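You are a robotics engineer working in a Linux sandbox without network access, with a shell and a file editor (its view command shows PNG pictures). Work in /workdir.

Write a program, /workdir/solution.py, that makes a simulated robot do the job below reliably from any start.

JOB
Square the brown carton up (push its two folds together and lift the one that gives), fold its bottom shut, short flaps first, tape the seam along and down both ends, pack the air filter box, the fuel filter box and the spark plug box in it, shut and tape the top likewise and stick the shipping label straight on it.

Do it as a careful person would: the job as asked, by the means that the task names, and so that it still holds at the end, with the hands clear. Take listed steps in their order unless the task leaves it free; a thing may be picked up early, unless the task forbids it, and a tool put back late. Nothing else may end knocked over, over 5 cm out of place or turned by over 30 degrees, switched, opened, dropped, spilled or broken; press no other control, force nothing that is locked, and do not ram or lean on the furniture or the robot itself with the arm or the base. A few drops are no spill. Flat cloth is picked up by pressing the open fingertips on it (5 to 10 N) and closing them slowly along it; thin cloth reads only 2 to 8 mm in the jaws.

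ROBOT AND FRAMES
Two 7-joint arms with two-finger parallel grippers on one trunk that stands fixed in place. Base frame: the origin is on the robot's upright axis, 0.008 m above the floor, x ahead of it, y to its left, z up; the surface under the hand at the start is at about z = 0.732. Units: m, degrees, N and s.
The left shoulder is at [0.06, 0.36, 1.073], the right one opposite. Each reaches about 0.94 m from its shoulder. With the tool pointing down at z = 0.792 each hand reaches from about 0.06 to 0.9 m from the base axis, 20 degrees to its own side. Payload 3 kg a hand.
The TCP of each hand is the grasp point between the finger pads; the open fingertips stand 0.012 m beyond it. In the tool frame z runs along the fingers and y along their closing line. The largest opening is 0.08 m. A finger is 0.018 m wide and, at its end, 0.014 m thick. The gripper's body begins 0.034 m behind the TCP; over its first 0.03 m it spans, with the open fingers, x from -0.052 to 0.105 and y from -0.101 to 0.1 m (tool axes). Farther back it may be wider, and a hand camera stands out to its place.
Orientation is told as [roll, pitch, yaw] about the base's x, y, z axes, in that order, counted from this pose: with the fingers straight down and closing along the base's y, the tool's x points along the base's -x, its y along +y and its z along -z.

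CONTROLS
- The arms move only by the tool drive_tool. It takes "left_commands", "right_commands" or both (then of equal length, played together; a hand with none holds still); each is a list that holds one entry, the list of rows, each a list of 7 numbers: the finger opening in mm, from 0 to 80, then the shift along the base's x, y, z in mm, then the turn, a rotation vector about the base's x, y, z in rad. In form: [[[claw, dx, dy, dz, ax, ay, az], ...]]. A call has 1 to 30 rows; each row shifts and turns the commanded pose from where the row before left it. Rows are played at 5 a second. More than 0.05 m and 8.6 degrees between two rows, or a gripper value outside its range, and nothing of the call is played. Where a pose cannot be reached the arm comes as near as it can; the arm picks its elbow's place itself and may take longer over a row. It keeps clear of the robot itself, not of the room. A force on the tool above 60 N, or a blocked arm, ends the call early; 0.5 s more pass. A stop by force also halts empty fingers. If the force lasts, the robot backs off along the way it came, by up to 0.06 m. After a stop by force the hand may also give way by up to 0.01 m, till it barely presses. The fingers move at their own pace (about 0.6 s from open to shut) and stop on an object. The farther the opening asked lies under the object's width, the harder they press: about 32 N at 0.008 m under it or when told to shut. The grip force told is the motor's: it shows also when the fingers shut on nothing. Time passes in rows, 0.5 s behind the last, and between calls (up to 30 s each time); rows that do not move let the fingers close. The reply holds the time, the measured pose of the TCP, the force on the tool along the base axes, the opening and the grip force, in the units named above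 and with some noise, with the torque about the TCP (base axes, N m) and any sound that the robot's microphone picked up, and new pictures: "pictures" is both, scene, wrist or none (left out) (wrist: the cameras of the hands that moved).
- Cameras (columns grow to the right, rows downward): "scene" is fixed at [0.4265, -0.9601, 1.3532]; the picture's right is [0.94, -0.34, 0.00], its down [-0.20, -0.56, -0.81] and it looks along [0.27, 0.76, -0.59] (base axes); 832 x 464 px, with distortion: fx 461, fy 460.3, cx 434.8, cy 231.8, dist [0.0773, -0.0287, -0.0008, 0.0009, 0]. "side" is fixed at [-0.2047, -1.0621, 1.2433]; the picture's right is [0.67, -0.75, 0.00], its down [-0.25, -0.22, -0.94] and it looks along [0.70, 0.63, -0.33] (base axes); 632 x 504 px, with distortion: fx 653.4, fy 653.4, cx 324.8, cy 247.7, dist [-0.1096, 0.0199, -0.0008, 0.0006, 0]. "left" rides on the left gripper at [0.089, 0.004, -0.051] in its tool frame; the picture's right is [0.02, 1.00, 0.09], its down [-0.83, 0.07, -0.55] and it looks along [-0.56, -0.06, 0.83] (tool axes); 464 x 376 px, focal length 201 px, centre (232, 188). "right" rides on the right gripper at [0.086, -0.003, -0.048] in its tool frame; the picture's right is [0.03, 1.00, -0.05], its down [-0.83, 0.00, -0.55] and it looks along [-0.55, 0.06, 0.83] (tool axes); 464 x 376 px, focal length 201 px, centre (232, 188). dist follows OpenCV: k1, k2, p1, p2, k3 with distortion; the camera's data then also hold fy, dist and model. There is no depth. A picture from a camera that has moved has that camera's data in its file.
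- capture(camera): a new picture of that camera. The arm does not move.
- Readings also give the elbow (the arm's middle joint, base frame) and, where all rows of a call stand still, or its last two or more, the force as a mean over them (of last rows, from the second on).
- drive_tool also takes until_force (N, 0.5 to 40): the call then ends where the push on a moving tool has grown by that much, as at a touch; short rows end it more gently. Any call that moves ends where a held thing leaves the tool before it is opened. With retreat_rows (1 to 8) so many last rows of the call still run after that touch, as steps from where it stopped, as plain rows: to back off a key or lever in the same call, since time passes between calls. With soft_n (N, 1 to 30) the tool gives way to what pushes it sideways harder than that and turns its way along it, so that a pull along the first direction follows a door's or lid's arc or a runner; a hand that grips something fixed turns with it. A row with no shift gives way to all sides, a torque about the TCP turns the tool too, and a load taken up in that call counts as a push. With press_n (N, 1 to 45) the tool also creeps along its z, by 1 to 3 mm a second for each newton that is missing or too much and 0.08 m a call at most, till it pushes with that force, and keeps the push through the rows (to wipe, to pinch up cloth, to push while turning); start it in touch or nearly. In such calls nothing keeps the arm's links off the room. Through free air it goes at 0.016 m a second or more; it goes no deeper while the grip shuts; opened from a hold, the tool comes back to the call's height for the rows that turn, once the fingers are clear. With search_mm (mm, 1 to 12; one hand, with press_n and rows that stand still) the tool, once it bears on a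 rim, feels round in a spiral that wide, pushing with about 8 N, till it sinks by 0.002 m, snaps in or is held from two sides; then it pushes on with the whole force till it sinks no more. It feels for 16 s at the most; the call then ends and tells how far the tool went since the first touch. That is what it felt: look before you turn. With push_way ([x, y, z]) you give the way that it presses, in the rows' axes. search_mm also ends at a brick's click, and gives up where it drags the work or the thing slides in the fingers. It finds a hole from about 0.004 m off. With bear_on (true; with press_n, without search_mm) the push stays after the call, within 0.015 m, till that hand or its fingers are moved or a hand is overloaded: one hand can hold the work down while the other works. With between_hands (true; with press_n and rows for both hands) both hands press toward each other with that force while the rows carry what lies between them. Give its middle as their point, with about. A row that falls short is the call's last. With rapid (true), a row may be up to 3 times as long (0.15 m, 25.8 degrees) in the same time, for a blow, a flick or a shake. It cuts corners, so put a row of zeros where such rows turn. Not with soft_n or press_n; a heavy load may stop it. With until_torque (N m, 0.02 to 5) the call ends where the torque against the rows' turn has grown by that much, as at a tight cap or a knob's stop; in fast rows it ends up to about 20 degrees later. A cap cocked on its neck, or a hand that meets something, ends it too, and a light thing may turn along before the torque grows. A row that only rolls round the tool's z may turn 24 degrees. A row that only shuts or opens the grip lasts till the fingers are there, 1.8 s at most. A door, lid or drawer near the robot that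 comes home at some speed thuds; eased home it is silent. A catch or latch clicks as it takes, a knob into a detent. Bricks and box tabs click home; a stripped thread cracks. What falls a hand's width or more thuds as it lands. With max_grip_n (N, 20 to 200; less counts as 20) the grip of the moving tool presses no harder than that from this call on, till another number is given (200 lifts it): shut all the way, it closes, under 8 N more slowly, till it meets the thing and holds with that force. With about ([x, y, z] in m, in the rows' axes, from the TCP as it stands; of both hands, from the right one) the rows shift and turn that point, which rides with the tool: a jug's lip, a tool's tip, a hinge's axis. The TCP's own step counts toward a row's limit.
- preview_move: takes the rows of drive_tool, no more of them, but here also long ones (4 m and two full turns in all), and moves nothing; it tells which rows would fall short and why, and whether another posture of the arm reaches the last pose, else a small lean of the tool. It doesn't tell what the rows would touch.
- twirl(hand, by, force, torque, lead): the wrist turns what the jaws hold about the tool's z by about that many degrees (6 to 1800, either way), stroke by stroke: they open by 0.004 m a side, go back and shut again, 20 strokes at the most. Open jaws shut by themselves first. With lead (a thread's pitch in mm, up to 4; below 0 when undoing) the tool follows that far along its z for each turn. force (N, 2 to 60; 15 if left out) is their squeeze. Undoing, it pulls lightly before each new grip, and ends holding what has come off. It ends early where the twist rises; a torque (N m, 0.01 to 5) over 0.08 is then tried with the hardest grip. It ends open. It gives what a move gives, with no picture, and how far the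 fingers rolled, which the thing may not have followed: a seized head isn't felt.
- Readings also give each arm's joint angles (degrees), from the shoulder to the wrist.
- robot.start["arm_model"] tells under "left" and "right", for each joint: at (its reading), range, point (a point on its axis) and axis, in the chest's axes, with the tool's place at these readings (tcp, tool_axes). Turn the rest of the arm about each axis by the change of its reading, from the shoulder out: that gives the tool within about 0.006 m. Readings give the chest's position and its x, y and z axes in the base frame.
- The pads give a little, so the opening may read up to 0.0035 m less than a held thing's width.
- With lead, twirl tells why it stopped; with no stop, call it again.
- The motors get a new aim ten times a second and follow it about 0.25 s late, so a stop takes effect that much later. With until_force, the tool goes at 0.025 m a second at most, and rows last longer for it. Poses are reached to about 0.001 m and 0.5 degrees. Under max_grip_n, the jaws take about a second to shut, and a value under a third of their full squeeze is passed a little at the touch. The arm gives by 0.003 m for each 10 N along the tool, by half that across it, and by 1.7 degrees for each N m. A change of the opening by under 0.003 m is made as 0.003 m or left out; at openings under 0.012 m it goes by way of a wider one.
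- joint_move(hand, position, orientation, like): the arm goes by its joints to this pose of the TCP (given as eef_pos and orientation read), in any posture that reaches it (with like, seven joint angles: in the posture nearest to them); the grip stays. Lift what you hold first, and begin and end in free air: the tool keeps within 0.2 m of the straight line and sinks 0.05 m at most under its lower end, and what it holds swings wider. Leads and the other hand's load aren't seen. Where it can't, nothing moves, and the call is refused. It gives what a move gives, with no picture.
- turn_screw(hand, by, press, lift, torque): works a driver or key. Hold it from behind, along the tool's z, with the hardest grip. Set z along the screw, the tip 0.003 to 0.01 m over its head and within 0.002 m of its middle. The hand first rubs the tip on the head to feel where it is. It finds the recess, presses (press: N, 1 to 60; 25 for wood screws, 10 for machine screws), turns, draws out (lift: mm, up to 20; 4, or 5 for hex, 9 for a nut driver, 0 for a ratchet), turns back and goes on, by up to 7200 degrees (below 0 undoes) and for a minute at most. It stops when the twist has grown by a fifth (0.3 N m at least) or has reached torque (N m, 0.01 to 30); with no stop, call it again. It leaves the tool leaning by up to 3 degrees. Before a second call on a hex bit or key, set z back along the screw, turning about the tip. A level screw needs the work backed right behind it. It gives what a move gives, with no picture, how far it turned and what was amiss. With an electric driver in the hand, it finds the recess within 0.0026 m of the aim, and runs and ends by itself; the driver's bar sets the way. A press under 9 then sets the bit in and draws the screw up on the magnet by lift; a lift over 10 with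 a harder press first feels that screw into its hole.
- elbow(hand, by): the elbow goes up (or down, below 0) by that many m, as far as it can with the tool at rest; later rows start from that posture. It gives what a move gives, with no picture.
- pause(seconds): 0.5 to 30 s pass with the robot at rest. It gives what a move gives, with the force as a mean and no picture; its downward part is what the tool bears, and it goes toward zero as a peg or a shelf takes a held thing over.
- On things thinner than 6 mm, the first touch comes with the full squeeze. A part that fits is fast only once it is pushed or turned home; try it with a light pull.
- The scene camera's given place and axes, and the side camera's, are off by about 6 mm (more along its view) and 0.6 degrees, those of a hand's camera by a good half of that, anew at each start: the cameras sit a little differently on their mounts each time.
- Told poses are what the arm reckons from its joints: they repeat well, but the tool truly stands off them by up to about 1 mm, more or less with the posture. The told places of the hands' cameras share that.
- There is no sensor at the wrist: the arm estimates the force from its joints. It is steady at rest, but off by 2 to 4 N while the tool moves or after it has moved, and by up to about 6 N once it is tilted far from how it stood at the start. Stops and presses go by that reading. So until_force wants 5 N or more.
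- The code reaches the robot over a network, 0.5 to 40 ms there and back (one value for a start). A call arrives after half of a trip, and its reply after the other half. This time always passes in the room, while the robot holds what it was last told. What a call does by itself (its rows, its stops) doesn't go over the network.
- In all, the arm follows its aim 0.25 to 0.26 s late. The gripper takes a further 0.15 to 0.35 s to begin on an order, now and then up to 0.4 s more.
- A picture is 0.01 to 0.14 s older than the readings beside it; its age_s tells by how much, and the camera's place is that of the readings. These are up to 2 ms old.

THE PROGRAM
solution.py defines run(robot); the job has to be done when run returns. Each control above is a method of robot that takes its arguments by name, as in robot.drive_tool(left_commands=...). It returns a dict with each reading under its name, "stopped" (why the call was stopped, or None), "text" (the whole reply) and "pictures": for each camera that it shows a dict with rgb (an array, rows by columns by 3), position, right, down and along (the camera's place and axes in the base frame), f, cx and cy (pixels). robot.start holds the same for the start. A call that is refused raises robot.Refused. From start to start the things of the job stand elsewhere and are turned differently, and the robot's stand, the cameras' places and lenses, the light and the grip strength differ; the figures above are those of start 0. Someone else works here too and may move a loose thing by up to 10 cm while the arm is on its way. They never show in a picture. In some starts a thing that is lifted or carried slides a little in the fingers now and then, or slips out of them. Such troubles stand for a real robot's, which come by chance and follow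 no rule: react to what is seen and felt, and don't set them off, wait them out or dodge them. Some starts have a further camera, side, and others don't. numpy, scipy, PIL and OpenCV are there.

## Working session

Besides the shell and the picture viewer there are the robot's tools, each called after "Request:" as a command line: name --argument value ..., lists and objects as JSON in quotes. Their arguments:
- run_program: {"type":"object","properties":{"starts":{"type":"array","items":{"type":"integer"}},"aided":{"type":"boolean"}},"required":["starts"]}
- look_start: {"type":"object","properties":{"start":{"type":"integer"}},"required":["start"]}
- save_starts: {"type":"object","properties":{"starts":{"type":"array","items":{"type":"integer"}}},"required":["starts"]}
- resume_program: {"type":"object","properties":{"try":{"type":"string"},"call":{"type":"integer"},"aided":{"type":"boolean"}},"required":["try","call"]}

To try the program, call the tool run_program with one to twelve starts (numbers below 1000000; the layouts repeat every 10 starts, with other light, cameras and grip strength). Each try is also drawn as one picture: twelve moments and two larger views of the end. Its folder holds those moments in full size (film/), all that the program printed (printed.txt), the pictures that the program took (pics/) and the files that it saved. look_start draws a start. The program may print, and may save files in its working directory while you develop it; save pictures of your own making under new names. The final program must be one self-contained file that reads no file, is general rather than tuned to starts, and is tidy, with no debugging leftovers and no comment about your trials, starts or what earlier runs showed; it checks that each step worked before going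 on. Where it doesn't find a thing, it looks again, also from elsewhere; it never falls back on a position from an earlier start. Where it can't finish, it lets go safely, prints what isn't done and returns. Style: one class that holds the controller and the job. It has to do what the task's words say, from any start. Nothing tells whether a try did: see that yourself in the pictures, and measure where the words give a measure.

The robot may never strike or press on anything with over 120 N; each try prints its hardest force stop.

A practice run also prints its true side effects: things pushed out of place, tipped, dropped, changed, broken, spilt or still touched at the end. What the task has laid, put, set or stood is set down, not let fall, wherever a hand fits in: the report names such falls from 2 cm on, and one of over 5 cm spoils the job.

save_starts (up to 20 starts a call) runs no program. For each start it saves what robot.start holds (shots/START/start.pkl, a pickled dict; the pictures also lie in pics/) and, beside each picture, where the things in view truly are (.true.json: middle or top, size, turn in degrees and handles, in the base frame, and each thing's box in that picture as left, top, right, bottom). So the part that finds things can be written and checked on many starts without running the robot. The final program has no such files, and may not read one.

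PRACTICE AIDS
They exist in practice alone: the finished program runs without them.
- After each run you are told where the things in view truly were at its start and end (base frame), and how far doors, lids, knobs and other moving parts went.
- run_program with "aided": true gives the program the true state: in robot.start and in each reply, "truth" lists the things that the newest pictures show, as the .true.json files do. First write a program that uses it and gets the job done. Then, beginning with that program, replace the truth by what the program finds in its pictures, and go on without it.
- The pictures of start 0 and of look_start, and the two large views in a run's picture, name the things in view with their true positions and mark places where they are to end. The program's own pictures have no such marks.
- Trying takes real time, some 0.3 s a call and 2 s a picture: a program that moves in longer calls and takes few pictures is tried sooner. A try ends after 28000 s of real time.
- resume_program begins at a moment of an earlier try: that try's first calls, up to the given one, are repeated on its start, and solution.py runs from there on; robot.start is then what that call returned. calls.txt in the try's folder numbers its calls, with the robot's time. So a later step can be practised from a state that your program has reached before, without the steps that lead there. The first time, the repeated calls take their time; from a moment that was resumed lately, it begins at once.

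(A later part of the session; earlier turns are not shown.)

```bash
cd /workdir && cat src/g_handling.py; cat dev/harness.py
```

```text
    # ------------------------------------------------------------ handling

    def touch(self, hand, way, force=6):
        """Moves on till the tool meets something, and returns where it stands then."""
        if not self.nudge(hand, way, step=0.003, until_force=force):
            raise RuntimeError(f'the {hand} hand felt nothing')
        self.nudge(hand, 0.001 * unit(way), hold=1)
        return self.pose(hand)[0]

    def take(self, name, bias):
        """Grips a thing and lifts it; a bias adds to the cost of each way to take it. Returns the hand."""
        for _ in range(5):
            grips = self.grips(name)
            costs = self.grip_costs(grips, self.frames[name], self.obstacles(name)) + [bias(*grip) for grip in grips]
            if not np.isfinite(costs.min()):
                raise RuntimeError(f'the {name} is out of reach')
            hand, grip, _ = grips[costs.argmin()]
            planned = within(self.frames[name], grip)
            self.travel(hand, [opened(self.raised(hand, planned, planned[0][2] + 0.09), 80), planned])
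            self.find(name, [self.picture(hand)])
            grip = self.grips(name)[costs.argmin()][1]
            goal = within(self.frames[name], grip)
            if apart(goal, planned) < 0.025 and apart(goal, self.aimed[hand]) < 0.16:
                break
        self.move({hand: [shifted(goal, 0.03 * Z)]})
        if self.move({hand: [goal]}, until_force=10):
            raise RuntimeError(f'the fingers met something over the {name}')
        width = 2 * self.model(name, self.forms[name])[1][0][2][1]
        self.grip(hand, 0, 200 if name == 'gun' else 20)
        if not width - 0.008 < self.gap(hand) < width + 0.022:
            raise RuntimeError(f'the fingers missed the {name}')
        self.held[hand] = name, settled(grip)
        self.nudge(hand, 0.025 * Z, step=0.01)
        return hand

    def put(self, hand, frame):
        """Sets what a hand holds down on the table, and looks where it has come to lie."""
        name, grip = self.held[hand]
        goal = opened(within(frame, self.release(name, hand, grip, frame)[1]), 0)
        self.travel(hand, [shifted(goal, 0.03 * Z), goal])
        self.move({hand: [shifted(goal, -0.001 * Z)]}, step=0.004, until_force=8)
        self.let_go(hand, 80 if self.stances[name] else grip[2])
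        self.note(name, frame)
        away = shifted(self.aimed[hand], 0.015 * Z - 0.025 * goal[1][:, 2])
        self.move({hand: [away, opened(self.raised(hand, away, goal[0][2] + 0.09), 80)]}, hold=1)
        self.find(name, [self.picture(hand)])

    def let_go(self, hand, opening):
        self.grip(hand, opening)
        self.held.pop(hand, None)

    def relocate(self, name, frame):
        self.put(self.take(name, lambda hand, grip, _: self.release(name, hand, grip, frame)[0]), frame)

    def park(self, name):
        """Sees to it that a thing lies flat, out of the way and handy."""
        self.find(name)
        for _ in range(4):
            awkward = self.awkwardness(name, self.frames[name])
            better = self.parking_place(name) if awkward > 0.8 else self.frames[name]
            if not self.stances[name] and self.awkwardness(name, better) > awkward - 0.4:
                return
            self.relocate(name, better)

    def back_off(self):
        """Draws the hands back and up. A box or the gun is put back, or else lowered till it rests on something."""
        for hand in HANDS:
            with contextlib.suppress(RuntimeError):
                if self.aimed[hand][2] == 0 and hand not in self.held:
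                    self.grip(hand, min(1000 * self.gap(hand) + 20, 80))
                self.nudge(hand, 0.02 * Z - 0.04 * self.aimed[hand][1][:, 2], step=0.015)
        for hand in [hand for hand, (name, _) in self.held.items() if name != 'label']:
            with contextlib.suppress(RuntimeError):
                self.put(hand, self.frames[self.held[hand][0]])
            if hand in self.held:
                with contextlib.suppress(RuntimeError):
                    self.nudge(hand, (self.table - self.aimed[hand][0][2]) * Z, until_force=7)
                self.let_go(hand, 70)

    def attempt(self, step, *arguments, tries=4):
        """Each step begins by looking, so one that fails is begun again."""
        for left in reversed(range(tries)):
            try:
                return step(*arguments)
            except RuntimeError as trouble:
                print(f'{step.__name__}: {trouble}')
                self.back_off()
                if not left:
                    raise RuntimeError(trouble) from None


# ================= development harness
import pickle, os, time, builtins, traceback
np.set_printoptions(precision=4, suppress=True, linewidth=170)
_LOG = open('log.txt', 'w')
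def print(*a, **k): builtins.print(*a, **k, file=_LOG, flush=True)
TRUE_NAMES = {'gun': 'red tape gun', 'label': 'shipping label', 'feeder': 'shipping label', 'board': 'leaflet'}
def true_carton(T):
    t = {k[13:]: v for k, v in T.items() if k.startswith('brown')}
    th = [t[k]['now'] if k != 'back wall' else 180 - t[k]['now'] for k in ('left wall', 'right wall', 'back wall') if k in t]
    th = th[0] if th else 90.
    s, h, e = 0.075 * cos(th), 0.075 * sin(th), 0.0017
    mid = dict(front=np.array([-s, 0, -h - e]), back=np.array([s, 0, h + e]), right=np.array([0.11 + e, 0, 0]), left=np.array([-0.11 - e, 0, 0]))
    A, B = [], []
    for k, v in t.items():
        w = k.split()
        if k == '': A.append(mid['front']); B.append(v['centre'])
        elif w[-1] == 'wall': A += [mid[w[0]], mid[w[0]] - 0.05 * Y]; B += [v['centre'], np.array(v['centre']) + 0.05 * np.array(v['axis'])]
        elif w[-1] == 'flap': A.append(mid[w[0]] + Y * (1 if w[1] == 'top' else -1) * (0.0505 if w[0] in ('front', 'back') else 0.047)); B.append(v['pivot'])
    if len(A) < 4: return None
    A, B = np.array(A), np.array(B)
    R = Rotation.align_vectors(B - B.mean(0), A - A.mean(0))[0].as_matrix(); C = B.mean(0) - R @ A.mean(0)
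    return C, R, th, {k: v for k, v in t.items() if 'flap' in k}, C + R @ mid['front']
class Dev(CartonPacker):
    n = 0; truth = {}; verbose = False; stale = True
    def call(self, control, **a):
        self.n += 1
        try: r = super().call(control, **a)
        except RuntimeError as e: self.n -= 1; print(f'   [{self.n}] {str(e)[:170]}'); raise
        if control == 'capture':
            self.truth = {**({} if self.stale else self.truth), **{t['name']: t for t in r.get('truth') or ()}}; self.stale = False
            return r
        ex = [l[:150] for l in r['text'].split('\n') if not l.startswith(('t:', 'left_', 'right_', 'chest', 'stops so far', 'stopped', 'heard: rip', 'right joints allow', 'left joints allow'))]
        f = max(np.linalg.norm(self.force(h)) for h in HANDS)
        if ex or f > 35 or r['stopped'] and 'until_force' not in a: print(f'   [{self.n}] {control} F{f:.0f}', (r['stopped'] or '')[:110], ex)
        if self.verbose: self.tell()
        return r
    def tell(self, tag=''):
        F = self.frames['carton']
        print(f'   [{self.n}]', tag, *[f"{h[0].upper()} {(within(inverse(F), self.pose(h))[0] * 1000).round(1)} F{(self.force(h) @ F[1]).round(1)} g{self.gap(h) * 1000:.0f}" for h in HANDS])
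    def picture(self, hand):
        v = super().picture(hand); v['n'] = self.n
        pickle.dump({k: x for k, x in v.items() if k not in ('smooth', 'tones', 'free')}, open(f'v{self.n}.pkl', 'wb'))
        return v
    def peek(self, tag='', cam='scene'):
        self.stale = True; p = self.call('capture', camera=cam)['pictures'][cam]; pickle.dump(p, open(f'p{self.n}.pkl', 'wb'))
        print(f'   [{self.n}] peek', tag, self.versus('carton')); self.stale = True
    def versus(self, name):
        if name not in self.frames: return ''
        F = self.frames[name]
        if name == 'carton':
            t = true_carton(self.truth)
            if not t: return ''
            C, R, th, flaps, front = t; out = f'true th {th:.1f} at {((C if self.middle else front) - F[0]) @ F[1] * 1000 // 0.1 / 10} yaw {wrap(heading(R[:, 0]) - place_of(F)[2], 0, 180):.1f}'
            if self.middle:
                up = [v for v in flaps.values() if v['pivot'][2] > C[2]]
                out += f' tilt {np.degrees(np.arccos(min(abs(R[2, 1]), 1))):.1f} flaps ' + str([next((round(v['now']) for v in up if (np.array(v['pivot']) - C) @ F[1] @ d > 0.05), None) for d in (-Y, X, Y, -X)])
            return out
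        t = self.truth.get(TRUE_NAMES.get(name, name))
        if not t: return ''
        p = np.array(t['handles'][0] if name == 'gun' else t['centre'])
        return f"true at {(p - F[0]) @ F[1] * 1000 // 0.1 / 10} yaw {wrap(t['yaw'] + 90 * (name in ('label', 'feeder', 'board')) - place_of(F)[2], 0, 180):.1f}" + (f" scale {max(t['size']) / GOODS[name][0]:.3f} tilt {t.get('tilt')}" if name in GOODS else '')
    def locate(self, name, views, *a, **k):
        FITS.clear(); ok = super().locate(name, views, *a, **k); self.stale = True
        print(f"  [{self.n}] {name[:6]} v{[v['n'] for v in views]} {FITS}", *((np.round(place_of(self.frames[name]), 3), np.round(self.forms[name], 2 if name in GOODS else 1), self.versus(name)) if ok else ['NOT FOUND']))
        return ok
    def run(self, first=0, last=99):
        for i, (name, *step) in list(enumerate(self.steps()))[first:last + 1]:
            pickle.dump({k: v for k, v in self.__dict__.items() if k != 'robot'}, open(f'step{i}.pkl', 'wb'))
            print(f"STEP {i} {name} (call {self.n}, t {self.reading['t']:.0f}, cpu {time.process_time():.0f})")
            try: self.attempt(*step, **({'tries': TRIES} if TRIES else {}))
            except Exception: print(*traceback.format_exc().splitlines()[-1 if 'RuntimeError' in traceback.format_exc()[-300:] else -9:], sep='\n'); return
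        pickle.dump({k: v for k, v in self.__dict__.items() if k != 'robot'}, open(f'step{i + 1}.pkl', 'wb'))
        print(f"END (call {self.n}, t {self.reading['t']:.0f}, cpu {time.process_time():.0f})")
FITS = []; _fit = fit_outline
def fit_outline(*a, **k):
    r = _fit(*a, **k); FITS.append(round(float(r[1]), 2)); return r
class Tape:
    """Records the replies; with AT, first plays those of the earlier run up to that call."""
    def __init__(self, robot):
        self.robot, self.start, self.Refused, self.out, self.old = robot, robot.start, robot.Refused, open('replies.pkl', 'wb'), []
    def load(self, n):
        f = open(f'/workdir/runs/{RESUME}/replies.pkl', 'rb')
        while True:
            try: e = pickle.load(f)
            except EOFError: break
            if n < e[0] <= AT: self.old.append(e)
    def __getattr__(self, control):
        def call(**a):
            if self.old:
                _, c, r = self.old.pop(0); assert c == control, (self.job.n, c, control)
            else:
                try: r = getattr(self.robot, control)(**a)
                except self.Refused as e: r = str(e)
            pickle.dump((self.job.n, control, r), self.out); self.out.flush()
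            if isinstance(r, str): raise self.Refused(r)
            return r
        return call
def run(robot):
    robot = Tape(robot)
    if RESUME:
        j = Dev.__new__(Dev); j.__dict__.update(pickle.load(open(f'/workdir/runs/{RESUME}/step{FIRST}.pkl', 'rb'))); j.robot = robot; j.verbose = False; j.patch()
    else: j = Dev(robot)
    robot.job = j
    if AT: robot.load(j.n)
    j.run(FIRST, LAST)
_cg = Dev.check_grip
def check_grip(self, hand, views):
    FITS.clear(); a = self.held[hand][1]
    try: _cg(self, hand, views)
    finally: b = self.held[hand][1]; print(f"  [{self.n}] grip v{[v['n'] for v in views]} {FITS}", ((b[0] - a[0]) * 1000).round(1), np.degrees(rotvec(b[1] @ a[1].T))[1].round(1))
Dev.check_grip = check_grip
def goods(self):
    self.stale = True; self.call('capture', camera='scene'); self.call('capture', camera='left'); self.call('capture', camera='right'); F = self.frames['carton']
    print('   goods', self.versus('carton'), *[f"\n     {n[:3]} {((np.array(t['centre']) - F[0]) @ F[1] * 1000).round()} yaw {wrap(t['yaw'] - place_of(F)[2], 0, 90):.0f} tilt {t.get('tilt')}" for n in GOODS for t in [self.truth.get(n)] if t])
Dev.goods = goods
def patch(self):
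    self.__dict__.setdefault('stances', dict.fromkeys(self.forms, 0)); self.__dict__.setdefault('flaws', [])
    if 'feeder' not in self.forms:
        for d in (self.frames, self.boxes): d['feeder'] = d.pop('label')
        self.forms['feeder'] = []; self.stances['feeder'] = 0
Dev.patch = patch
```

```bash
cd /workdir && cat src/h_job.py
```

```text
    # ------------------------------------------------------------ the job

    def survey(self):
        views = self.balance_colours(self.overview())
        self.find_table_edges(views)
        for name in THINGS:
            self.find(name, views)
        spot = next(self.free_places(np.array([0.6, -0.1, self.table]), 0.045))
        hand = 'left' if spot[1] > 0 else 'right'
        probes = [(hand, (TIP * Z, turn(Z, yaw) @ TOOL_DOWN, 15), 0) for yaw in range(-90, 90, 30)]
        probe = probes[self.grip_costs(probes, (spot, np.eye(3)), self.obstacles()).argmin()][1]
        self.travel(hand, [shifted(probe, spot + 0.03 * Z)])
        self.table = self.touch(hand, -0.06 * Z)[2] - TIP
        self.nudge(hand, 0.06 * Z)
        self.find_table_edges(views)
        for name in THINGS:
            self.find(name, views)
        self.gun_home = self.frames['gun']

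    def make_room(self):
        self.choose_places()
        for name in sorted(('gun', *GOODS), key=lambda name: self.grip_costs(self.grips(name), self.frames[name], self.obstacles(name)).min()):
            if self.awkwardness(name, self.frames[name]) > 0.8:
                self.attempt(self.park, name)

    def slide_carton(self):
        """Draws the flat carton under a hand's fingertips to where both arms reach its folds."""
        work, goal = squaring_work(), self.squaring_place
        for _ in range(4):
            now = self.frames['carton']
            if apart(now, goal) < 0.03 and self.burden(now, *work)[0] < self.burden(goal, *work)[0] + 0.4:
                return
            presses = [(hand, (x * X + (3 * CARD + TIP) * Z, aim(sin(lean) * Y - cos(lean) * Z, -Y), 80), abs(x - WIDTH / 2) * 5 + lean / 100)
                       for hand in HANDS for x in (0.035, WIDTH / 2, 0.115) for lean in (0, 20)]
            hand, press, _ = presses[sum(self.grip_costs(presses, frame, self.obstacles('carton')) for frame in (now, goal)).argmin()]
            self.retire(OTHER[hand])
            self.find('carton', [self.view_from(hand, within(now, press)[0] + 0.3 * Z, within(now, press)[0])])
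            path = [within(blend(self.frames['carton'], goal, share), press) for share in np.linspace(0, 1, 6)]
            self.travel(hand, [shifted(path[0], 0.02 * Z)] + path)
            depth = self.touch(hand, -0.04 * Z, 8)[2] - path[0][0][2] - 0.002
            self.move({hand: [shifted(point, depth * Z) for point in path]}, step=0.01, swing=2)
            self.nudge(hand, 0.04 * Z, step=0.01)
            self.note('carton', goal)
            self.find('carton', [self.view_from(hand, path[-1][0] + 0.3 * Z, path[-1][0])])

    def square_up(self):
        self.find('carton')
        angle = self.forms['carton'][0]
        paths = placed(self.frames['carton'], raising_paths(min(angle, 89)))
        outward = {hand: -SIDE[hand] * self.frames['carton'][1] @ X for hand in HANDS}
        for hand in HANDS:
            start = shifted(paths[hand][0], 0.008 * outward[hand])
            self.travel(hand, [shifted(start, 0.008 * Z)] + paths[hand], beside=hand == 'right')
            if hand == 'left' or angle < 6:
                lowest = min((start[1] @ [x, 0, TIP])[2] for x in (-TIP_HALF, TIP_HALF))
                error = self.touch(hand, -0.025 * Z)[2] + lowest - self.table
                paths[hand] = [shifted(point, error * Z) for point in paths[hand]]
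                self.nudge(hand, 0.005 * Z)
        self.move({hand: path[:3] for hand, path in paths.items()}, step=0.003, hold=1)
        self.move({hand: path[2:] for hand, path in paths.items()}, step=0.014, hold=1)
        self.move({'left': [shifted(paths['left'][-1], out * outward['left'] + up * Z) for out, up in ((0.015, 0.015), (0.06, 0.16), (0.2, 0.24))]})
        beyond = [at_lifted_fold(a, 0, 0.006 * sin(a)) for a in (*range(95, 131, 5), 133)]
        self.move(placed(self.frames['carton'], {'right': beyond}), step=0.02)
        self.call('pause', seconds=30)
        self.move(placed(self.frames['carton'], {'right': [at_lifted_fold(a, 0, 0.004) for a in (*range(130, 94, -5), 92)]}), step=0.02, hold=1)
        self.nudge('right', 0.06 * Z, step=0.01)
        self.note('carton', self.frames['carton'], [88])
        self.find('carton')
        if abs(self.forms['carton'][0] - 90) > 7:
            raise RuntimeError('the carton has not stayed square')

    def tip_over(self, axis, half, begin, first_roll, height, goal, end):
        """Clamps the carton between the hands at a point, gives it a quarter turn, and sets that point down in a goal frame."""
        frame = self.frames['carton']
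        start = placed(frame, clamping_paths(axis, half, [(begin, first_roll, gap) for gap in (0.03, 0.012, -0.008)]))
        turning = joined(*[placed(blend(frame, goal, share), clamping_paths(axis, half, [
            ((begin + (end - begin) * share) * LEVEL + height * Z, first_roll - 90 * share, -0.008)])) for share in np.linspace(0, 1, 21)])
        finish = placed(goal, clamping_paths(axis, half, [(end + 0.0005 * Z, first_roll - 90, gap) for gap in (-0.008, 0.012, 0.03)]))
        self.travel_both(joined(start, turning, finish))
        free = {hand: self.force(hand) for hand in HANDS}
        self.move(start, step=0.006, hold=2)
        if sum((free[hand] - self.force(hand)) @ frame[1] @ axis * SIDE[hand] for hand in HANDS) < 10:
            raise RuntimeError('the hands do not feel the carton between them')
        self.move(turning, step=0.014)
        self.move(finish, step=0.007)

    def stand_on_flaps(self):
        """Stands the tube up with its bottom flaps on top."""
        if not self.middle:
            angle = self.forms['carton'][0]
            goal = within(self.work_place, (0 * X, turn(Z, -QUARTER_TURN)))
            self.tip_over(X, ON_END, WIDTH / 2 * cos(angle) * X + ON_SIDE * Z, 20, 0.17, goal, ON_FLAPS * Z)
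            self.middle = ON_FLAPS
            self.note('carton', goal, [angle, 0, 0, 0, 0])
        self.find('carton')

    def turn_lengthwise(self):
        """Takes the tube by its long flaps, turns it to its place and trues its corners."""
        for _ in range(4):
            frame, skew = self.frames['carton'], WIDTH / 2 * cos(self.forms['carton'][0])
            if apart(frame, self.work_place) < 0.012 and abs(skew) < 0.0016:
                return
            turning = joined(*[placed(blend(frame, self.work_place, share), {
                hand: [shifted(path[0], -SIDE[hand] * skew * share * X)] for hand, path in pinching_paths(0.003, 0).items()})
                for share in np.linspace(0, 1, 20)])
            self.travel_both(joined(placed(frame, pinching_paths(0.04, 40)), turning))
            if self.move(placed(frame, pinching_paths(0, 40)), until_force=8):
                raise RuntimeError('a finger came down on a flap')
            self.move(placed(frame, pinching_paths(0, 0)), hold=2, max_grip_n=20)
            if min(map(self.gap, HANDS)) < 0.001:
                raise RuntimeError('the fingers missed a flap')
            self.move(turning, hold=2)
            for rise, opening in ((-0.003, 0), (-0.003, 40), (0.04, 40)):
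                self.move({hand: [opened(shifted(path[-1], rise * Z), opening)] for hand, path in turning.items()}, hold=1)
            self.note('carton', self.work_place, [90, *self.forms['carton'][1:]])
            self.find('carton')

    def work_flaps(self, make_paths, *legs, dwell=0):
        """Takes both hands to the first stage of some work on two flaps and through its legs, resting before the last."""
        paths = [placed(self.frames['carton'], make_paths(self.middle, stages)) for stages in legs]
        self.travel_both(joined(*paths))
        for leg in paths[:-1]:
            if self.move(leg, until_force=24):
                raise RuntimeError('a flap does not give')
        self.call('pause', seconds=dwell)
        self.move(paths[-1], step=0.012)

    def spread_long_flaps(self):
        """Bends the long flaps outward, so that the hands get in between them."""
        angle, *flaps = self.forms['carton']
        if max(flaps[::2]) > -35:
            inside = -0.014 - FLAP * sin(max(*flaps[::2], 0))
            self.work_flaps(long_flap_paths, [(inside, 0.095, 20), (inside, 0.05, 20)] + [pulling_out(a) for a in range(0, 91, 10)],
                            [pulling_out(a) for a in range(80, 29, -10)] + [(0.03, 0.13, 20)], dwell=20)
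            self.note('carton', self.frames['carton'], [angle, -50, flaps[1], -50, flaps[3]])
            self.find('carton')
            if max(self.forms['carton'][1::2]) > -35:
                raise RuntimeError('a long flap has not stayed out')

    def fold_short_flaps(self):
        """Bends the short flaps far enough in for them to spring back to level."""
        self.spread_long_flaps()
        angle, *flaps = self.forms['carton']
        first = min(*flaps[1::2], 60)
        fold = [(a, np.interp(a, (0, 90), (0.05, 0.03)), 0) for a in np.linspace(first, 155, 17)]
        self.work_flaps(short_flap_paths, [(first, 0.1, 0.01), (first, 0.05, 0.01)] + fold,
                        [(a, 0.03, 0) for a in range(145, 69, -10)] + [(20, 0.1, 0)], dwell=30)
        self.note('carton', self.frames['carton'], [angle, flaps[0], 90, flaps[2], 90])
        self.find('carton')

    def fold_long_flaps(self):
        angle, *flaps = self.forms['carton']
        fold = [pushing_in(a) for a in np.linspace(min(flaps[::2]) - 12, 98, 16)]
        self.work_flaps(long_flap_paths, [(fold[0][0] + 0.03, 0.09, 45), (fold[0][0] + 0.02, *fold[0][1:])] + fold,
                        [pushing_in(a) for a in range(90, 29, -10)] + [(0.05, 0.12, 30)], dwell=25)
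        self.note('carton', self.frames['carton'], [angle, 50, 90, 50, 90])
        self.find('carton')
        if min(self.forms['carton'][1::2]) < 38:
            raise RuntimeError('a long flap has not stayed in')

    def view_carton(self, hand, eye, target, body=None):
        """A view whose places are told from the middle of the lid."""
        origin, axes = shifted(self.frames['carton'], (self.middle + LID) * Z)
        return self.view_from(hand, origin + axes @ eye, origin + axes @ target, None if body is None else axes @ body)

    def gun_path(self, *stages):
        grip = opened(self.held['right'][1], 0)
        return placed(self.frames['carton'], {'right': [within(gun_at(self.middle, *stage), grip) for stage in stages]})

    def lid_path(self, *stages):
        return placed(self.frames['carton'], {'left': [on_lid(self.middle, *stage) for stage in stages]})

    def fetch_gun(self):
        self.park('gun')
        self.gun_rest = self.frames['gun']
        self.take('gun', lambda hand, grip, reluctance: np.inf if reluctance else 0)
        self.travel('right', self.gun_path((0.15, 0.075, 96), (0.15, -0.05, 96), (-0.05, 0, 40), (-0.122, -0.045, 40))['right'])
        self.find('carton', [self.view_carton('left', eye, -0.06 * Z) for eye in ((-0.12, 0.2, 0.16), (-0.24, 0.02, 0.15))])
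        self.check_grip('right', [self.view_carton('left', (-0.1, 0.01, 0.2), (0.15, 0, 0.11), Z)])

    def press_roller(self, stage, axis, give):
        """Presses the roller on, along the lid (axis 0) or down (1), till the arm gives. Returns where it bears."""
        stage, lid = list(stage), shifted(self.frames['carton'], (self.middle + LID) * Z)
        for _ in range(5):
            stage[axis] += give
            self.move(self.gun_path(stage), step=0.004, hold=1)
            gun = within(inverse(lid), within(self.pose('right'), inverse(self.held['right'][1])))
            reached = (gun[0] + gun[1] @ GUN_ROLLER)[2 * axis]
            if (stage[axis] - reached) / give > 0.6:
                return reached
            stage[axis] = reached
        raise RuntimeError('the roller has not met the carton')

    def lay_tape(self):
        """Draws tape up the far end, along the seam and down the near end, while the left hand holds the flaps down."""
        self.travel('left', self.lid_path((-0.08, 0, 0.05))['left'])
        self.move(self.lid_path((-0.08, 0, -0.0127)), step=0.008, hold=1)
        self.move(self.gun_path((0.152, 0.04, 96), (0.147, -0.05, 96)))
        self.heard = ''
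        far = self.press_roller((ON_END + ROLLER_RADIUS, -0.05, 96), 0, -0.009)
        self.move(self.gun_path(*[(far + x, rise, 96) for x, rise in (
            (-0.01, -0.05), (-0.01, -0.003), (-0.007, 0.006), (-0.01, 0.013), (-0.019, 0.014))]), step=0.005)
        if 'rip' not in self.heard:
            raise RuntimeError('the tape has not taken hold')
        top = self.press_roller((far - 0.024, ROLLER_RADIUS, 96), 1, -0.004)
        self.move(self.gun_path((far - 0.026, top - 0.004, 96), (0.017, top - 0.004, 96)), step=0.005)
        self.move(self.lid_path((-0.08, 0, 0.04), (-0.08, 0.2, 0.05)), step=0.015)
        self.move(self.gun_path(*np.linspace((0.017, top - 0.004, 96), (-0.053, top - 0.007, 40), 25)))
        self.travel('left', self.lid_path((0.04, 0.17, 0.055, 26))['left'])
        self.move(self.lid_path((0.04, 0.05, 0.025, 26)))
        self.move(self.lid_path((0.04, 0.05, -0.011, 26)), step=0.005, hold=1)
        near = far - 2 * (ON_END + ROLLER_RADIUS)
        self.move(self.gun_path(*[(near + x, top + rise, 40) for x, rise in (
            (0.01, -0.007), (0, -0.004), (-0.009, -0.008), (-0.009, -0.018))]), step=0.004)
        near = self.press_roller((near, -0.009, 40), 0, 0.008)
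        self.move(self.gun_path((near + 0.008, -0.01, 40), (near + 0.008, -0.05, 40)), step=0.004)
        for slope in range(48, 73, 6):
            if not self.heard.endswith('snap'):
                self.move(self.gun_path((near, -0.05, slope)), swing=2, hold=2)
        self.move(self.gun_path((near - 0.038, -0.045, 60)), step=0.005)
        self.move(self.lid_path((0.04, 0.05, 0.04, 26), (0, 0.25, 0.06, 26)), step=0.02)
        self.note('carton', self.frames['carton'], [self.forms['carton'][0], 90, 90, 90, 90])

    def lay_gun_down(self, frame):
        if self.held:
            self.put('right', frame)
        else:
            self.find('gun')
        for _ in range(3):
            if self.stances['gun'] or apart(self.frames['gun'], frame) > 0.015:
                self.relocate('gun', frame)

    def tape_shows(self):
        """Whether the long flaps lie shut and a strip stands out from the card along the seam and down both ends."""
        views = [self.view_carton(hand, (-0.2 * SIDE[hand], 0, 0.11), -0.08 * SIDE[hand] * X) for hand in HANDS]
        self.find('carton', views)
        origin, axes = shifted(self.frames['carton'], (self.middle + LID) * Z)
        for line in [np.linspace(-0.1 * X, 0.1 * X, 21)] + [np.linspace((x, 0, -0.012), (x, 0, -0.04), 8) for x in (-ON_END, ON_END)]:
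            points, shows = origin + (line[:, None] + np.outer((-0.04, -0.01, 0.01, 0.04), Y)) @ axes.T, False
            for view in views if line[0, 2] == 0 else [views[int(line[0, 0] > 0)]]:
                tone = sample(view['tones'], project(view, points))
                shows |= np.linalg.norm(tone[:, [1, 2]] - tone[:, [0, 3]], axis=-1).min(1) > 0.1
            if shows.mean() < 0.7:
                return False
        return min(self.forms['carton'][1::2]) > 80

    def tape_seam(self):
        self.attempt(self.fetch_gun)
        self.lay_tape()
        self.attempt(self.lay_gun_down, self.gun_rest)
        if not self.tape_shows():
            raise RuntimeError('the tape does not lie as it should')

    def turn_over(self):
        self.find('carton')
        angle = self.forms['carton'][0]
        for stance, (begin, roll, height, end), middle, form in (
                (ON_FLAPS, (ON_FLAPS * Z, 45, 0.185, ON_END * Z), ON_END, [angle, 90, 90, 90, 90]),
                (ON_END, (ON_END * Z - 0.035 * X, 62, 0.16, (LID + 0.035) * Z), LID, [180 - angle, 0, 0, 0, 0])):
            if self.middle == stance:
                self.tip_over(-Y, ON_SIDE, begin, roll, height, self.work_place, end)
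                self.middle = middle
                self.note('carton', self.work_place, form)
                self.find('carton')

    def packing_path(self, name, hand, grip):
        under = self.boxes['air filter box'][0][2][2] * 2 if name == 'fuel filter box' else 0.005
        facing = 0 * X, turn(Z, 180 * (grip[1][0, 0] < 0))
        return [within(within(self.frames['carton'], pose), within(facing, opened(grip, 0)))
                for pose in packing_poses(name, hand, 2 * CARD + under)]

    def stowed(self, name):
        """Whether a box lies in the carton, under its rim and clear of the short flaps' swing."""
        x, _, z = ((corners(self.boxes[name][0]) - self.frames['carton'][0]) @ self.frames['carton'][1]).T
        depth = LID + SHORT_CREASE - z
        return self.in_carton(self.frames[name][0]) and depth.min() > 0 and np.hypot(END_WALL - np.abs(x), depth).min() > FLAP - 0.012

    def pack(self, name):
        def bias(hand, grip, reluctance):
            return np.inf if reluctance else easiest(hand, self.packing_path(name, hand, grip))[1].max()

        self.park(name)
        hand = self.take(name, bias)
        self.travel(hand, self.packing_path(name, hand, self.held[hand][1]))
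        views = [self.picture(hand)]
        self.check_grip(hand, views)
        self.find('carton', views)
        grip = self.held[hand][1]
        path = self.packing_path(name, hand, grip)
        self.move({hand: path[:1]})
        if self.move({hand: path}, step=0.01, swing=3, until_force=9) and apart(self.aimed[hand], path[-1]) > 0.012:
            raise RuntimeError(f'the {name} met something on its way in')
        self.let_go(hand, 1000 * self.gap(hand) + 12)
        self.note(name, self.resting(name, place_of(within(self.aimed[hand], inverse(grip)))))
        self.move({hand: [opened(shifted(point, 0.025 * Z), self.aimed[hand][2]) for point in path[:0:-1]]}, step=0.01, swing=4)
        self.move({hand: [opened(path[0], 80)]})
        self.find(name, [self.picture(hand)])
        if not self.stowed(name):
            raise RuntimeError(f'the {name} does not lie well in the carton')

    def label_place(self):
        return within(self.frames['carton'], (0.025 * Y + 2 * LID * Z, np.eye(3)))

    def peel_label(self):
        """Takes the label off its feeder by its free end."""
        def cost(choice):
            hand, way = choice
            return max(self.grip_costs([(hand, point, 0) for point in path], frame, self.obstacles(name)).max() for name, frame, path in (
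                ('feeder', self.frames['feeder'], peeling_path(way)), ('carton', self.label_place(), laying_path(way))))

        for _ in range(4):
            hand, way = min(itertools.product(HANDS, (1, -1)), key=cost)
            top = self.frames['feeder'][0] + FEEDER[2] * Z
            self.find('feeder', [self.view_from(hand, top + 0.2 * Z - 0.08 * X, top)])
            planned = self.frames['feeder']
            self.travel(hand, [within(planned, point) for point in peeling_path(way)])
            self.find('feeder', [self.picture(hand)])
            if apart(planned, self.frames['feeder']) < 0.008:
                break
        path = [within(self.frames['feeder'], point) for point in peeling_path(way)]
        if self.move({hand: path[:3]}, until_force=10):
            raise RuntimeError('the fingers met the feeder')
        self.grip(hand, 0, 20)
        self.move({hand: path[3:]}, step=0.006)
        if self.fit('feeder', [self.picture(hand)], place_of(self.frames['feeder']))[0] > 0.7:
            raise RuntimeError('the label is still on its feeder')
        self.held[hand] = 'label', label_grip(0.01 - LABEL[0] / 2, 0, 32, 0, way)

    def stick_label(self):
        """Lays the label on the lid, where the other hand pins it while the fingers are peeled off its glue."""
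        if not self.held:
            raise RuntimeError('the label has left the fingers')
        (hand, (_, grip)), = self.held.items()
        other, laying = OTHER[hand], laying_path(np.sign(grip[1][1, 0]))
        self.travel(hand, [within(self.label_place(), point) for point in laying])
        self.find('carton', [self.view_carton(other, (0, -0.22 * SIDE[hand], 0.2), 0 * X)])
        place = self.label_place()
        pins = [within(place, pinning(other, rise)) for rise in (0.04, -0.005)]
        self.move({hand: [within(place, point) for point in laying]}, step=0.005)
        self.travel(other, [shifted(pins[0], 0.1 * SIDE[other] * Y), *pins])
        self.move({other: pins[:1]})
        self.move({other: pins[1:]}, step=0.004, hold=1)
        self.let_go(hand, 16)
        self.nudge(hand, place[1] @ [-0.06, 0, 0], step=0.003)
        self.nudge(hand, place[1] @ [-0.08, 0, 0.05], step=0.01)
        self.move({other: pins[:1]}, step=0.005)
        self.note('label', place)

    def press_label(self):
        self.retire('left')
        presses = [within(self.frames['label'], (x * X + (TIP + rise) * Z, TOOL_DOWN, 36)) for x in (0.04, 0, -0.04) for rise in (0.04, -0.007, 0.02)]
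        self.travel('right', presses)
        for i in range(0, len(presses), 3):
            self.move({'right': presses[i:i + 2]}, step=0.006, hold=3)
            self.move({'right': presses[i + 2:i + 3]}, step=0.006)
        views = [self.view_carton('right', (0, -0.03, 0.24), 0 * X)]
        self.find('carton', views)
        if not self.locate('label', views) or not self.in_carton(self.frames['label'][0]):
            raise RuntimeError('the label does not show on the lid')
        if abs(wrap(place_of(self.frames['label'])[2] - place_of(self.frames['carton'])[2])) > 8:
            self.flaws.append('sticking the label on straight')

    def tidy_up(self):
        self.lay_gun_down(self.gun_home)
        for hand in HANDS:
            self.retire(hand)

    def steps(self):
        return [('finding the things', self.survey),
                ('making room', self.make_room),
                ('drawing the carton near', self.slide_carton),
                ('checking the cameras', self.calibrate_cameras),
                ('squaring the carton up', self.square_up),
                ('standing it bottom up', self.stand_on_flaps),
                ('turning it lengthwise', self.turn_lengthwise),
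                ('folding the short bottom flaps', self.fold_short_flaps),
                ('folding the long bottom flaps', self.fold_long_flaps),
                ('taping the bottom', self.tape_seam),
                ('turning the carton over', self.turn_over),
                ('opening its top', self.spread_long_flaps),
                *[('packing the ' + name, self.pack, name) for name in GOODS],
                ('folding the short top flaps', self.fold_short_flaps),
                ('folding the long top flaps', self.fold_long_flaps),
                ('taping the top', self.tape_seam),
                ('peeling the label off', self.peel_label),
                ('sticking it on', self.stick_label),
                ('pressing it down', self.press_label),
                ('putting the tape gun back', self.tidy_up)]

    def run(self):
        steps = self.steps()
        for i, (_, *step) in enumerate(steps):
            try:
                self.attempt(*step)
            except RuntimeError:
                self.flaws += [name for name, *_ in steps[i:]]
                break
        print('Not done: ' + ', '.join(self.flaws) if self.flaws else 'The carton is packed, taped and labelled.')


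def run(robot):
    CartonPacker(robot).run()
```

```bash
cd /workdir && ls runs/064_start23 | grep -v '^v[0-9]' | head -50; ls runs/064_start23/film | head -20; nproc; df -h /workdir | tail -1; cat sm.sh
```

```text
calls.txt
film
film.png
log.txt
pics
printed.txt
replies.pkl
solution.py
step0.pkl
step1.pkl
step10.pkl
step11.pkl
step12.pkl
step13.pkl
step14.pkl
step15.pkl
step16.pkl
step17.pkl
step18.pkl
step19.pkl
step2.pkl
step20.pkl
step21.pkl
step22.pkl
step3.pkl
step4.pkl
step5.pkl
step6.pkl
step7.pkl
step8.pkl
step9.pkl
00_0s.png
01_48s.png
02_83s.png
03_107s.png
04_162s.png
05_251s.png
06_358s.png
07_531s.png
08_735s.png
09_864s.png
10_1031s.png
11_1204s.png
2
/dev/vda        252G  3.1G   79G   4% /
#!/bin/sh
# short summary of runs: troubles only
cd /workdir; N=${1:-$(ls runs | tail -1 | cut -c1-3)}
for R in runs/${N}*; do echo "== $R $(tail -n 2 $R/printed.txt | cut -c1-200)"; awk '/^STEP/{s=$2; next} /^  \[[0-9]+\] / && !/NOT FOUND/ {next} /heard: snap.\]/{next} /joint_move was refused/{next} {gsub(/  +/," "); gsub(/out of reach, approached as far as the arm can/,"OOR"); print s":"substr($0,1,170)}' $R/log.txt | head -${2:-14}; done
```

Request:
run_program --starts '[25]'

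```text
start 25: the program ran to its end; ended at 1054 s after 472 calls; force stops 0; side effects: none; picture: runs/071_start25/film.png
truly, at the start (base frame, m): brown carton middle [0.7, -0.161, 0.742], turned -59.0 degrees; air filter box middle [0.595, 0.088, 0.761], turned 113.0 degrees; brown carton inside top [0.662, -0.184, 0.818], turned -59.0 degrees; fuel filter box middle [0.834, 0.032, 0.761], turned 166.0 degrees; spark plug box middle [0.685, 0.201, 0.755], turned -113.0 degrees; shipping label middle [0.905, 0.224, 0.815], turned -95.0 degrees; brown carton front bottom flap middle [0.624, -0.207, 0.742], turned to 0.0 degrees (shut 90.0, open 0.0); brown carton left bottom flap middle [0.609, -0.174, 0.748], turned to 0.0 degrees (shut 90.0, open 0.0); brown carton back bottom flap middle [0.701, -0.335, 0.751], turned to 0.0 degrees (shut 90.0, open 0.0); brown carton right bottom flap middle [0.723, -0.363, 0.744], turned to -0.0 degrees (shut 90.0, open 0.0); brown carton left wall middle [0.682, -0.131, 0.748], turned to 2.0 degrees (shut 90.0, open 0.0); brown carton back wall middle [0.777, -0.289, 0.751], turned to 178.0 degrees (shut 90.0, open 0.0); brown carton right wall middle [0.796, -0.319, 0.744], turned to 2.0 degrees (shut 90.0, open 0.0); brown carton left top flap middle [0.755, -0.087, 0.748], turned to 0.0 degrees (shut 90.0, open 0.0); brown carton front top flap middle [0.776, -0.115, 0.742], turned to 0.0 degrees (shut 90.0, open 0.0); brown carton back top flap middle [0.853, -0.243, 0.751], turned to 0.0 degrees (shut 90.0, open 0.0)
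truly, at the end (base frame, m): brown carton middle [0.662, -0.082, 0.792], turned 164.0 degrees; air filter box middle [0.585, 0.312, 0.761], turned 113.0 degrees; brown carton inside top [0.684, -0.008, 0.748], turned 164.0 degrees; fuel filter box middle [0.828, 0.335, 0.761], turned 108.0 degrees; spark plug box middle [0.648, 0.003, 0.762], turned 71.0 degrees; shipping label middle [0.905, 0.224, 0.815], turned -95.0 degrees; brown carton back top flap middle [0.708, 0.096, 0.866], turned to -52.2 degrees (shut 90.0, open 0.0); brown carton back wall middle [0.699, 0.067, 0.792], turned to 92.5 degrees (shut 90.0, open 0.0); brown carton right top flap middle [0.573, 0.024, 0.877], turned to 0.0 degrees (shut 90.0, open 0.0); brown carton right wall middle [0.573, 0.024, 0.792], turned to 87.5 degrees (shut 90.0, open 0.0); brown carton right bottom flap middle [0.61, 0.015, 0.745], turned to 89.9 degrees (shut 90.0, open 0.0); brown carton back bottom flap middle [0.689, 0.031, 0.742], turned to 90.2 degrees (shut 90.0, open 0.0); label feeder middle [0.931, 0.222, 0.777], turned -95.0 degrees; brown carton front bottom flap middle [0.673, -0.045, 0.742], turned to 90.3 degrees (shut 90.0, open 0.0); brown carton left bottom flap middle [0.751, -0.03, 0.747], turned to 91.8 degrees (shut 90.0, open 0.0); brown carton left top flap middle [0.789, -0.039, 0.877], turned to -1.5 degrees (shut 90.0, open 0.0)
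truly, parts that move: brown carton front bottom flap turns from 90 (shut) to 0 (open) degrees: 0 at the start, -87.9 to 90.5 on the way, 90.3 at the end; brown carton left bottom flap turns from 90 (shut) to 0 (open) degrees: 0 at the start, 0 to 155.8 on the way, 91.8 at the end; brown carton back bottom flap turns from 90 (shut) to 0 (open) degrees: 0 at the start, -88.5 to 90.3 on the way, 90.2 at the end; brown carton right bottom flap turns from 90 (shut) to 0 (open) degrees: -0 at the start, -0 to 149 on the way, 89.9 at the end; brown carton left wall turns from 90 (shut) to 0 (open) degrees: 2 at the start, 2 to 135 on the way, 87.5 at the end; brown carton back wall turns from 90 (shut) to 0 (open) degrees: 178 at the start, 45 to 178 on the way, 92.5 at the end; brown carton right wall turns from 90 (shut) to 0 (open) degrees: 2 at the start, 2 to 135 on the way, 87.5 at the end; brown carton left top flap turns from 90 (shut) to 0 (open) degrees: 0 at the start, -2.9 to 0 on the way, -1.5 at the end
park: the fingers met something over the air filter box
pack: the air filter box met something on its way in
pack: the air filter box met something on its way in
pack: the air filter box met something on its way in
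pack: the air filter box met something on its way in
Not done: packing the air filter box, packing the fuel filter box, folding the short top flaps, folding the long top flaps, taping the top, peeling the label off, sticking it on, pressing it down, putting the tape gun back
```

```bash
cd /workdir && awk '/^STEP 12/,/^STEP 15/' runs/064_start25/log.txt | cut -c1-230; ls runs/071_start25/pics | tail -30 | tr '\n' ' '; cat rp.py; cat mont.py
```

```text
STEP 12 packing the spark plug box (call 345, t 825, cpu 32)
  [349] spark  v[347, 349] [0.98] [   0.709    0.338 -113.373] [1.05] true at [-0.5  0.  15.2] yaw 0.4 scale 1.059 tilt 0
  [351] spark  v[351] [1.0] [   0.709    0.337 -113.132] [1.05] true at [-0.9 -0.2 15.2] yaw 0.1 scale 1.059 tilt 0
  [359] grip v[359] [0.87, 0.81, 0.67] [-0.8  0.  -0.4] -0.4
  [359] carton v[359] [0.91] [  0.671  -0.012 -17.682] [ 92.6 -55.2   2.3 -49.5  -0.3] true th 87.5 at [-0.1  0.6 52.3] yaw -0.2 tilt 0.0 flaps [-51, 0, -52, 0]
  [365] spark  v[365] [0.98] [   0.631    0.003 -105.926] [1.03] true at [ 1.4  1.1 15.4] yaw -0.1 scale 1.059 tilt 0
STEP 13 packing the air filter box (call 365, t 864, cpu 32)
  [369] air fi v[367, 369] [0.98] [  0.588   0.313 -66.108] [1.05] true at [ 0.2 -0.2 21.2] yaw -0.9 scale 1.064 tilt 0
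  [372] air fi v[372] [1.0] [  0.588   0.314 -66.319] [1.05] true at [ 0.9 -0.2 21.2] yaw -0.7 scale 1.064 tilt 0
  [379] grip v[379] [1.0, 1.0, 1.0] [-0.4  0.   1.1] -0.1
  [379] carton v[379] [0.92] [  0.671  -0.012 -17.728] [ 92.4 -55.3  -0.1 -49.5  -0.4] true th 87.5 at [-0.1  0.2 52.3] yaw -0.2 tilt 0.0 flaps [-51, 0, -52, 0]
pack: the air filter box met something on its way in
  [390] air fi v[390] [1.0] [  0.588   0.314 -66.264] [1.05] true at [ 0.5  0.1 21.2] yaw 0.3 scale 1.064 tilt 0
  [394] air fi v[392, 394] [0.99] [  0.588   0.314 -66.047] [1.05] true at [ 0.1 -0.2 21.2] yaw 0.0 scale 1.064 tilt 0
  [397] air fi v[397] [1.0] [  0.588   0.314 -66.254] [1.05] true at [ 0.2  0.  21.2] yaw 0.3 scale 1.064 tilt 0
  [404] grip v[404] [1.0, 1.0, 1.0] [0.6 0.  0.8] -0.1
  [404] carton v[404] [0.94] [  0.675  -0.01  -17.444] [ 92.6 -54.8  -2.2 -49.5  -0.8] true th 87.5 at [-0.3  0.9 52.3] yaw 0.0 tilt 0.0 flaps [-51, -1, -52, 0]
  [410] air fi v[410] [1.0] [ 0.679 -0.009 72.718] [1.03] true at [-0.4 -0.6 18.4] yaw -0.7 scale 1.064 tilt 0
STEP 14 packing the fuel filter box (call 410, t 951, cpu 33)
  [414] fuel f v[412, 414] [1.0] [  0.806   0.287 -13.332] [1.05] true at [ 0.2 -0.5 21.2] yaw -0.7 scale 1.057 tilt 0
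   [414] joint_move was refused: it found no way there; nothing moved
  [416] fuel f v[416] [0.87] [  0.806   0.287 -13.265] [1.05] true at [-0.4 -0.6 21.2] yaw -0.7 scale 1.057 tilt 0
  [425] grip v[425] [1.0, 1.0, 1.0] [0.1 0.  2.2] -0.1
  [425] carton v[425] [0.92] [  0.677  -0.01  -17.736] [ 92.5 -54.9  -1.2 -49.5  -0.8] true th 87.5 at [-0.3  0.4 52.3] yaw -0.3 tilt 0.0 flaps [-51, -2, -52, 0]
  [431] fuel f v[431] [1.0] [   0.679   -0.011 -107.54 ] [1.05] true at [-1.1  0.5 19. ] yaw -0.5 scale 1.057 tilt 0
STEP 15 folding the short top flaps (call 431, t 996, cpu 34)
451_left.json 451_left.png 453_right.json 453_right.png 456_left.json 456_left.png 463_left.json 463_left.png 475_left.json 475_left.png 477_left.json 477_left.png 479_right.json 479_right.png 482_left.json 482_left.png 489_left.json 489_left.png 500_left.json 500_left.png 503_left.json 503_left.png 505_right.json 505_right.png 508_left.json 508_left.png 515_left.json 515_left.png 526_left.json 526_left.png #!/usr/bin/env python3
# rp.py RUN a b : replies of calls a..b
import sys,glob,pickle,numpy as np
np.set_printoptions(precision=3,suppress=True,linewidth=200)
f=open(glob.glob(f'/workdir/runs/{sys.argv[1]}*')[0]+'/replies.pkl','rb'); a,b=map(int,sys.argv[2:4]); last={}
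while True:
    try: n,c,r=pickle.load(f)
    except EOFError: break
    if isinstance(r,str) or 'left_eef_pos' not in r: continue
    if a<=n<=b and c!='capture':
        print(n,c[:5],*[f"{h[0].upper()}{np.array(r[h+'_eef_pos'])}{np.round(r[h+'_orientation']).astype(int)} F{np.round(r[h+'_ft_force']).astype(int)} g{r[h+'_finger_gap']*1000:.1f}/{r[h+'_grasp_force']:.0f}"+(f" q{np.round(r[h+'_joint angles']).astype(int)}" if len(sys.argv)>4 else '') for h in('left','right') if n==a or np.abs(np.r_[r[h+'_eef_pos'],r[h+'_finger_gap']]-np.r_[last[h+'_eef_pos'],last[h+'_finger_gap']]).max()>0.0008],(r['stopped'] or '')[:50],*[l for l in r['text'].splitlines() if 'heard' in l])
    last=r
#!/usr/bin/env python3
# usage: mont.py out cols scale files...   (pkl or png; file:x0,y0,x1,y1 crops)
import sys,pickle,numpy as np,cv2
from PIL import Image,ImageDraw
out,cols,sc=sys.argv[1],int(sys.argv[2]),float(sys.argv[3])
ims=[]
for f in sys.argv[4:]:
    crop=None
    if ':' in f: f,c=f.split(':'); crop=tuple(map(int,c.split(',')))
    im=Image.fromarray(pickle.load(open(f,'rb'))['rgb']) if f.endswith('pkl') else Image.open(f).convert('RGB')
    if crop: im=im.crop(crop)
    if sc<0: im=im.rotate(180)
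    im=im.resize((int(im.size[0]*abs(sc)),int(im.size[1]*abs(sc))),Image.LANCZOS)
    ImageDraw.Draw(im).text((3,3),'/'.join(f.split('/')[-2:])[-34:],fill=(255,255,0))
    ims.append(im)
W=max(i.size[0] for i in ims);H=max(i.size[1] for i in ims)
o=Image.new('RGB',(cols*W,-(-len(ims)//cols)*H))
for j,i in enumerate(ims): o.paste(i,((j%cols)*W,(j//cols)*H))
o.save('/workdir/pics/'+out+'.png'); print(o.size)
```

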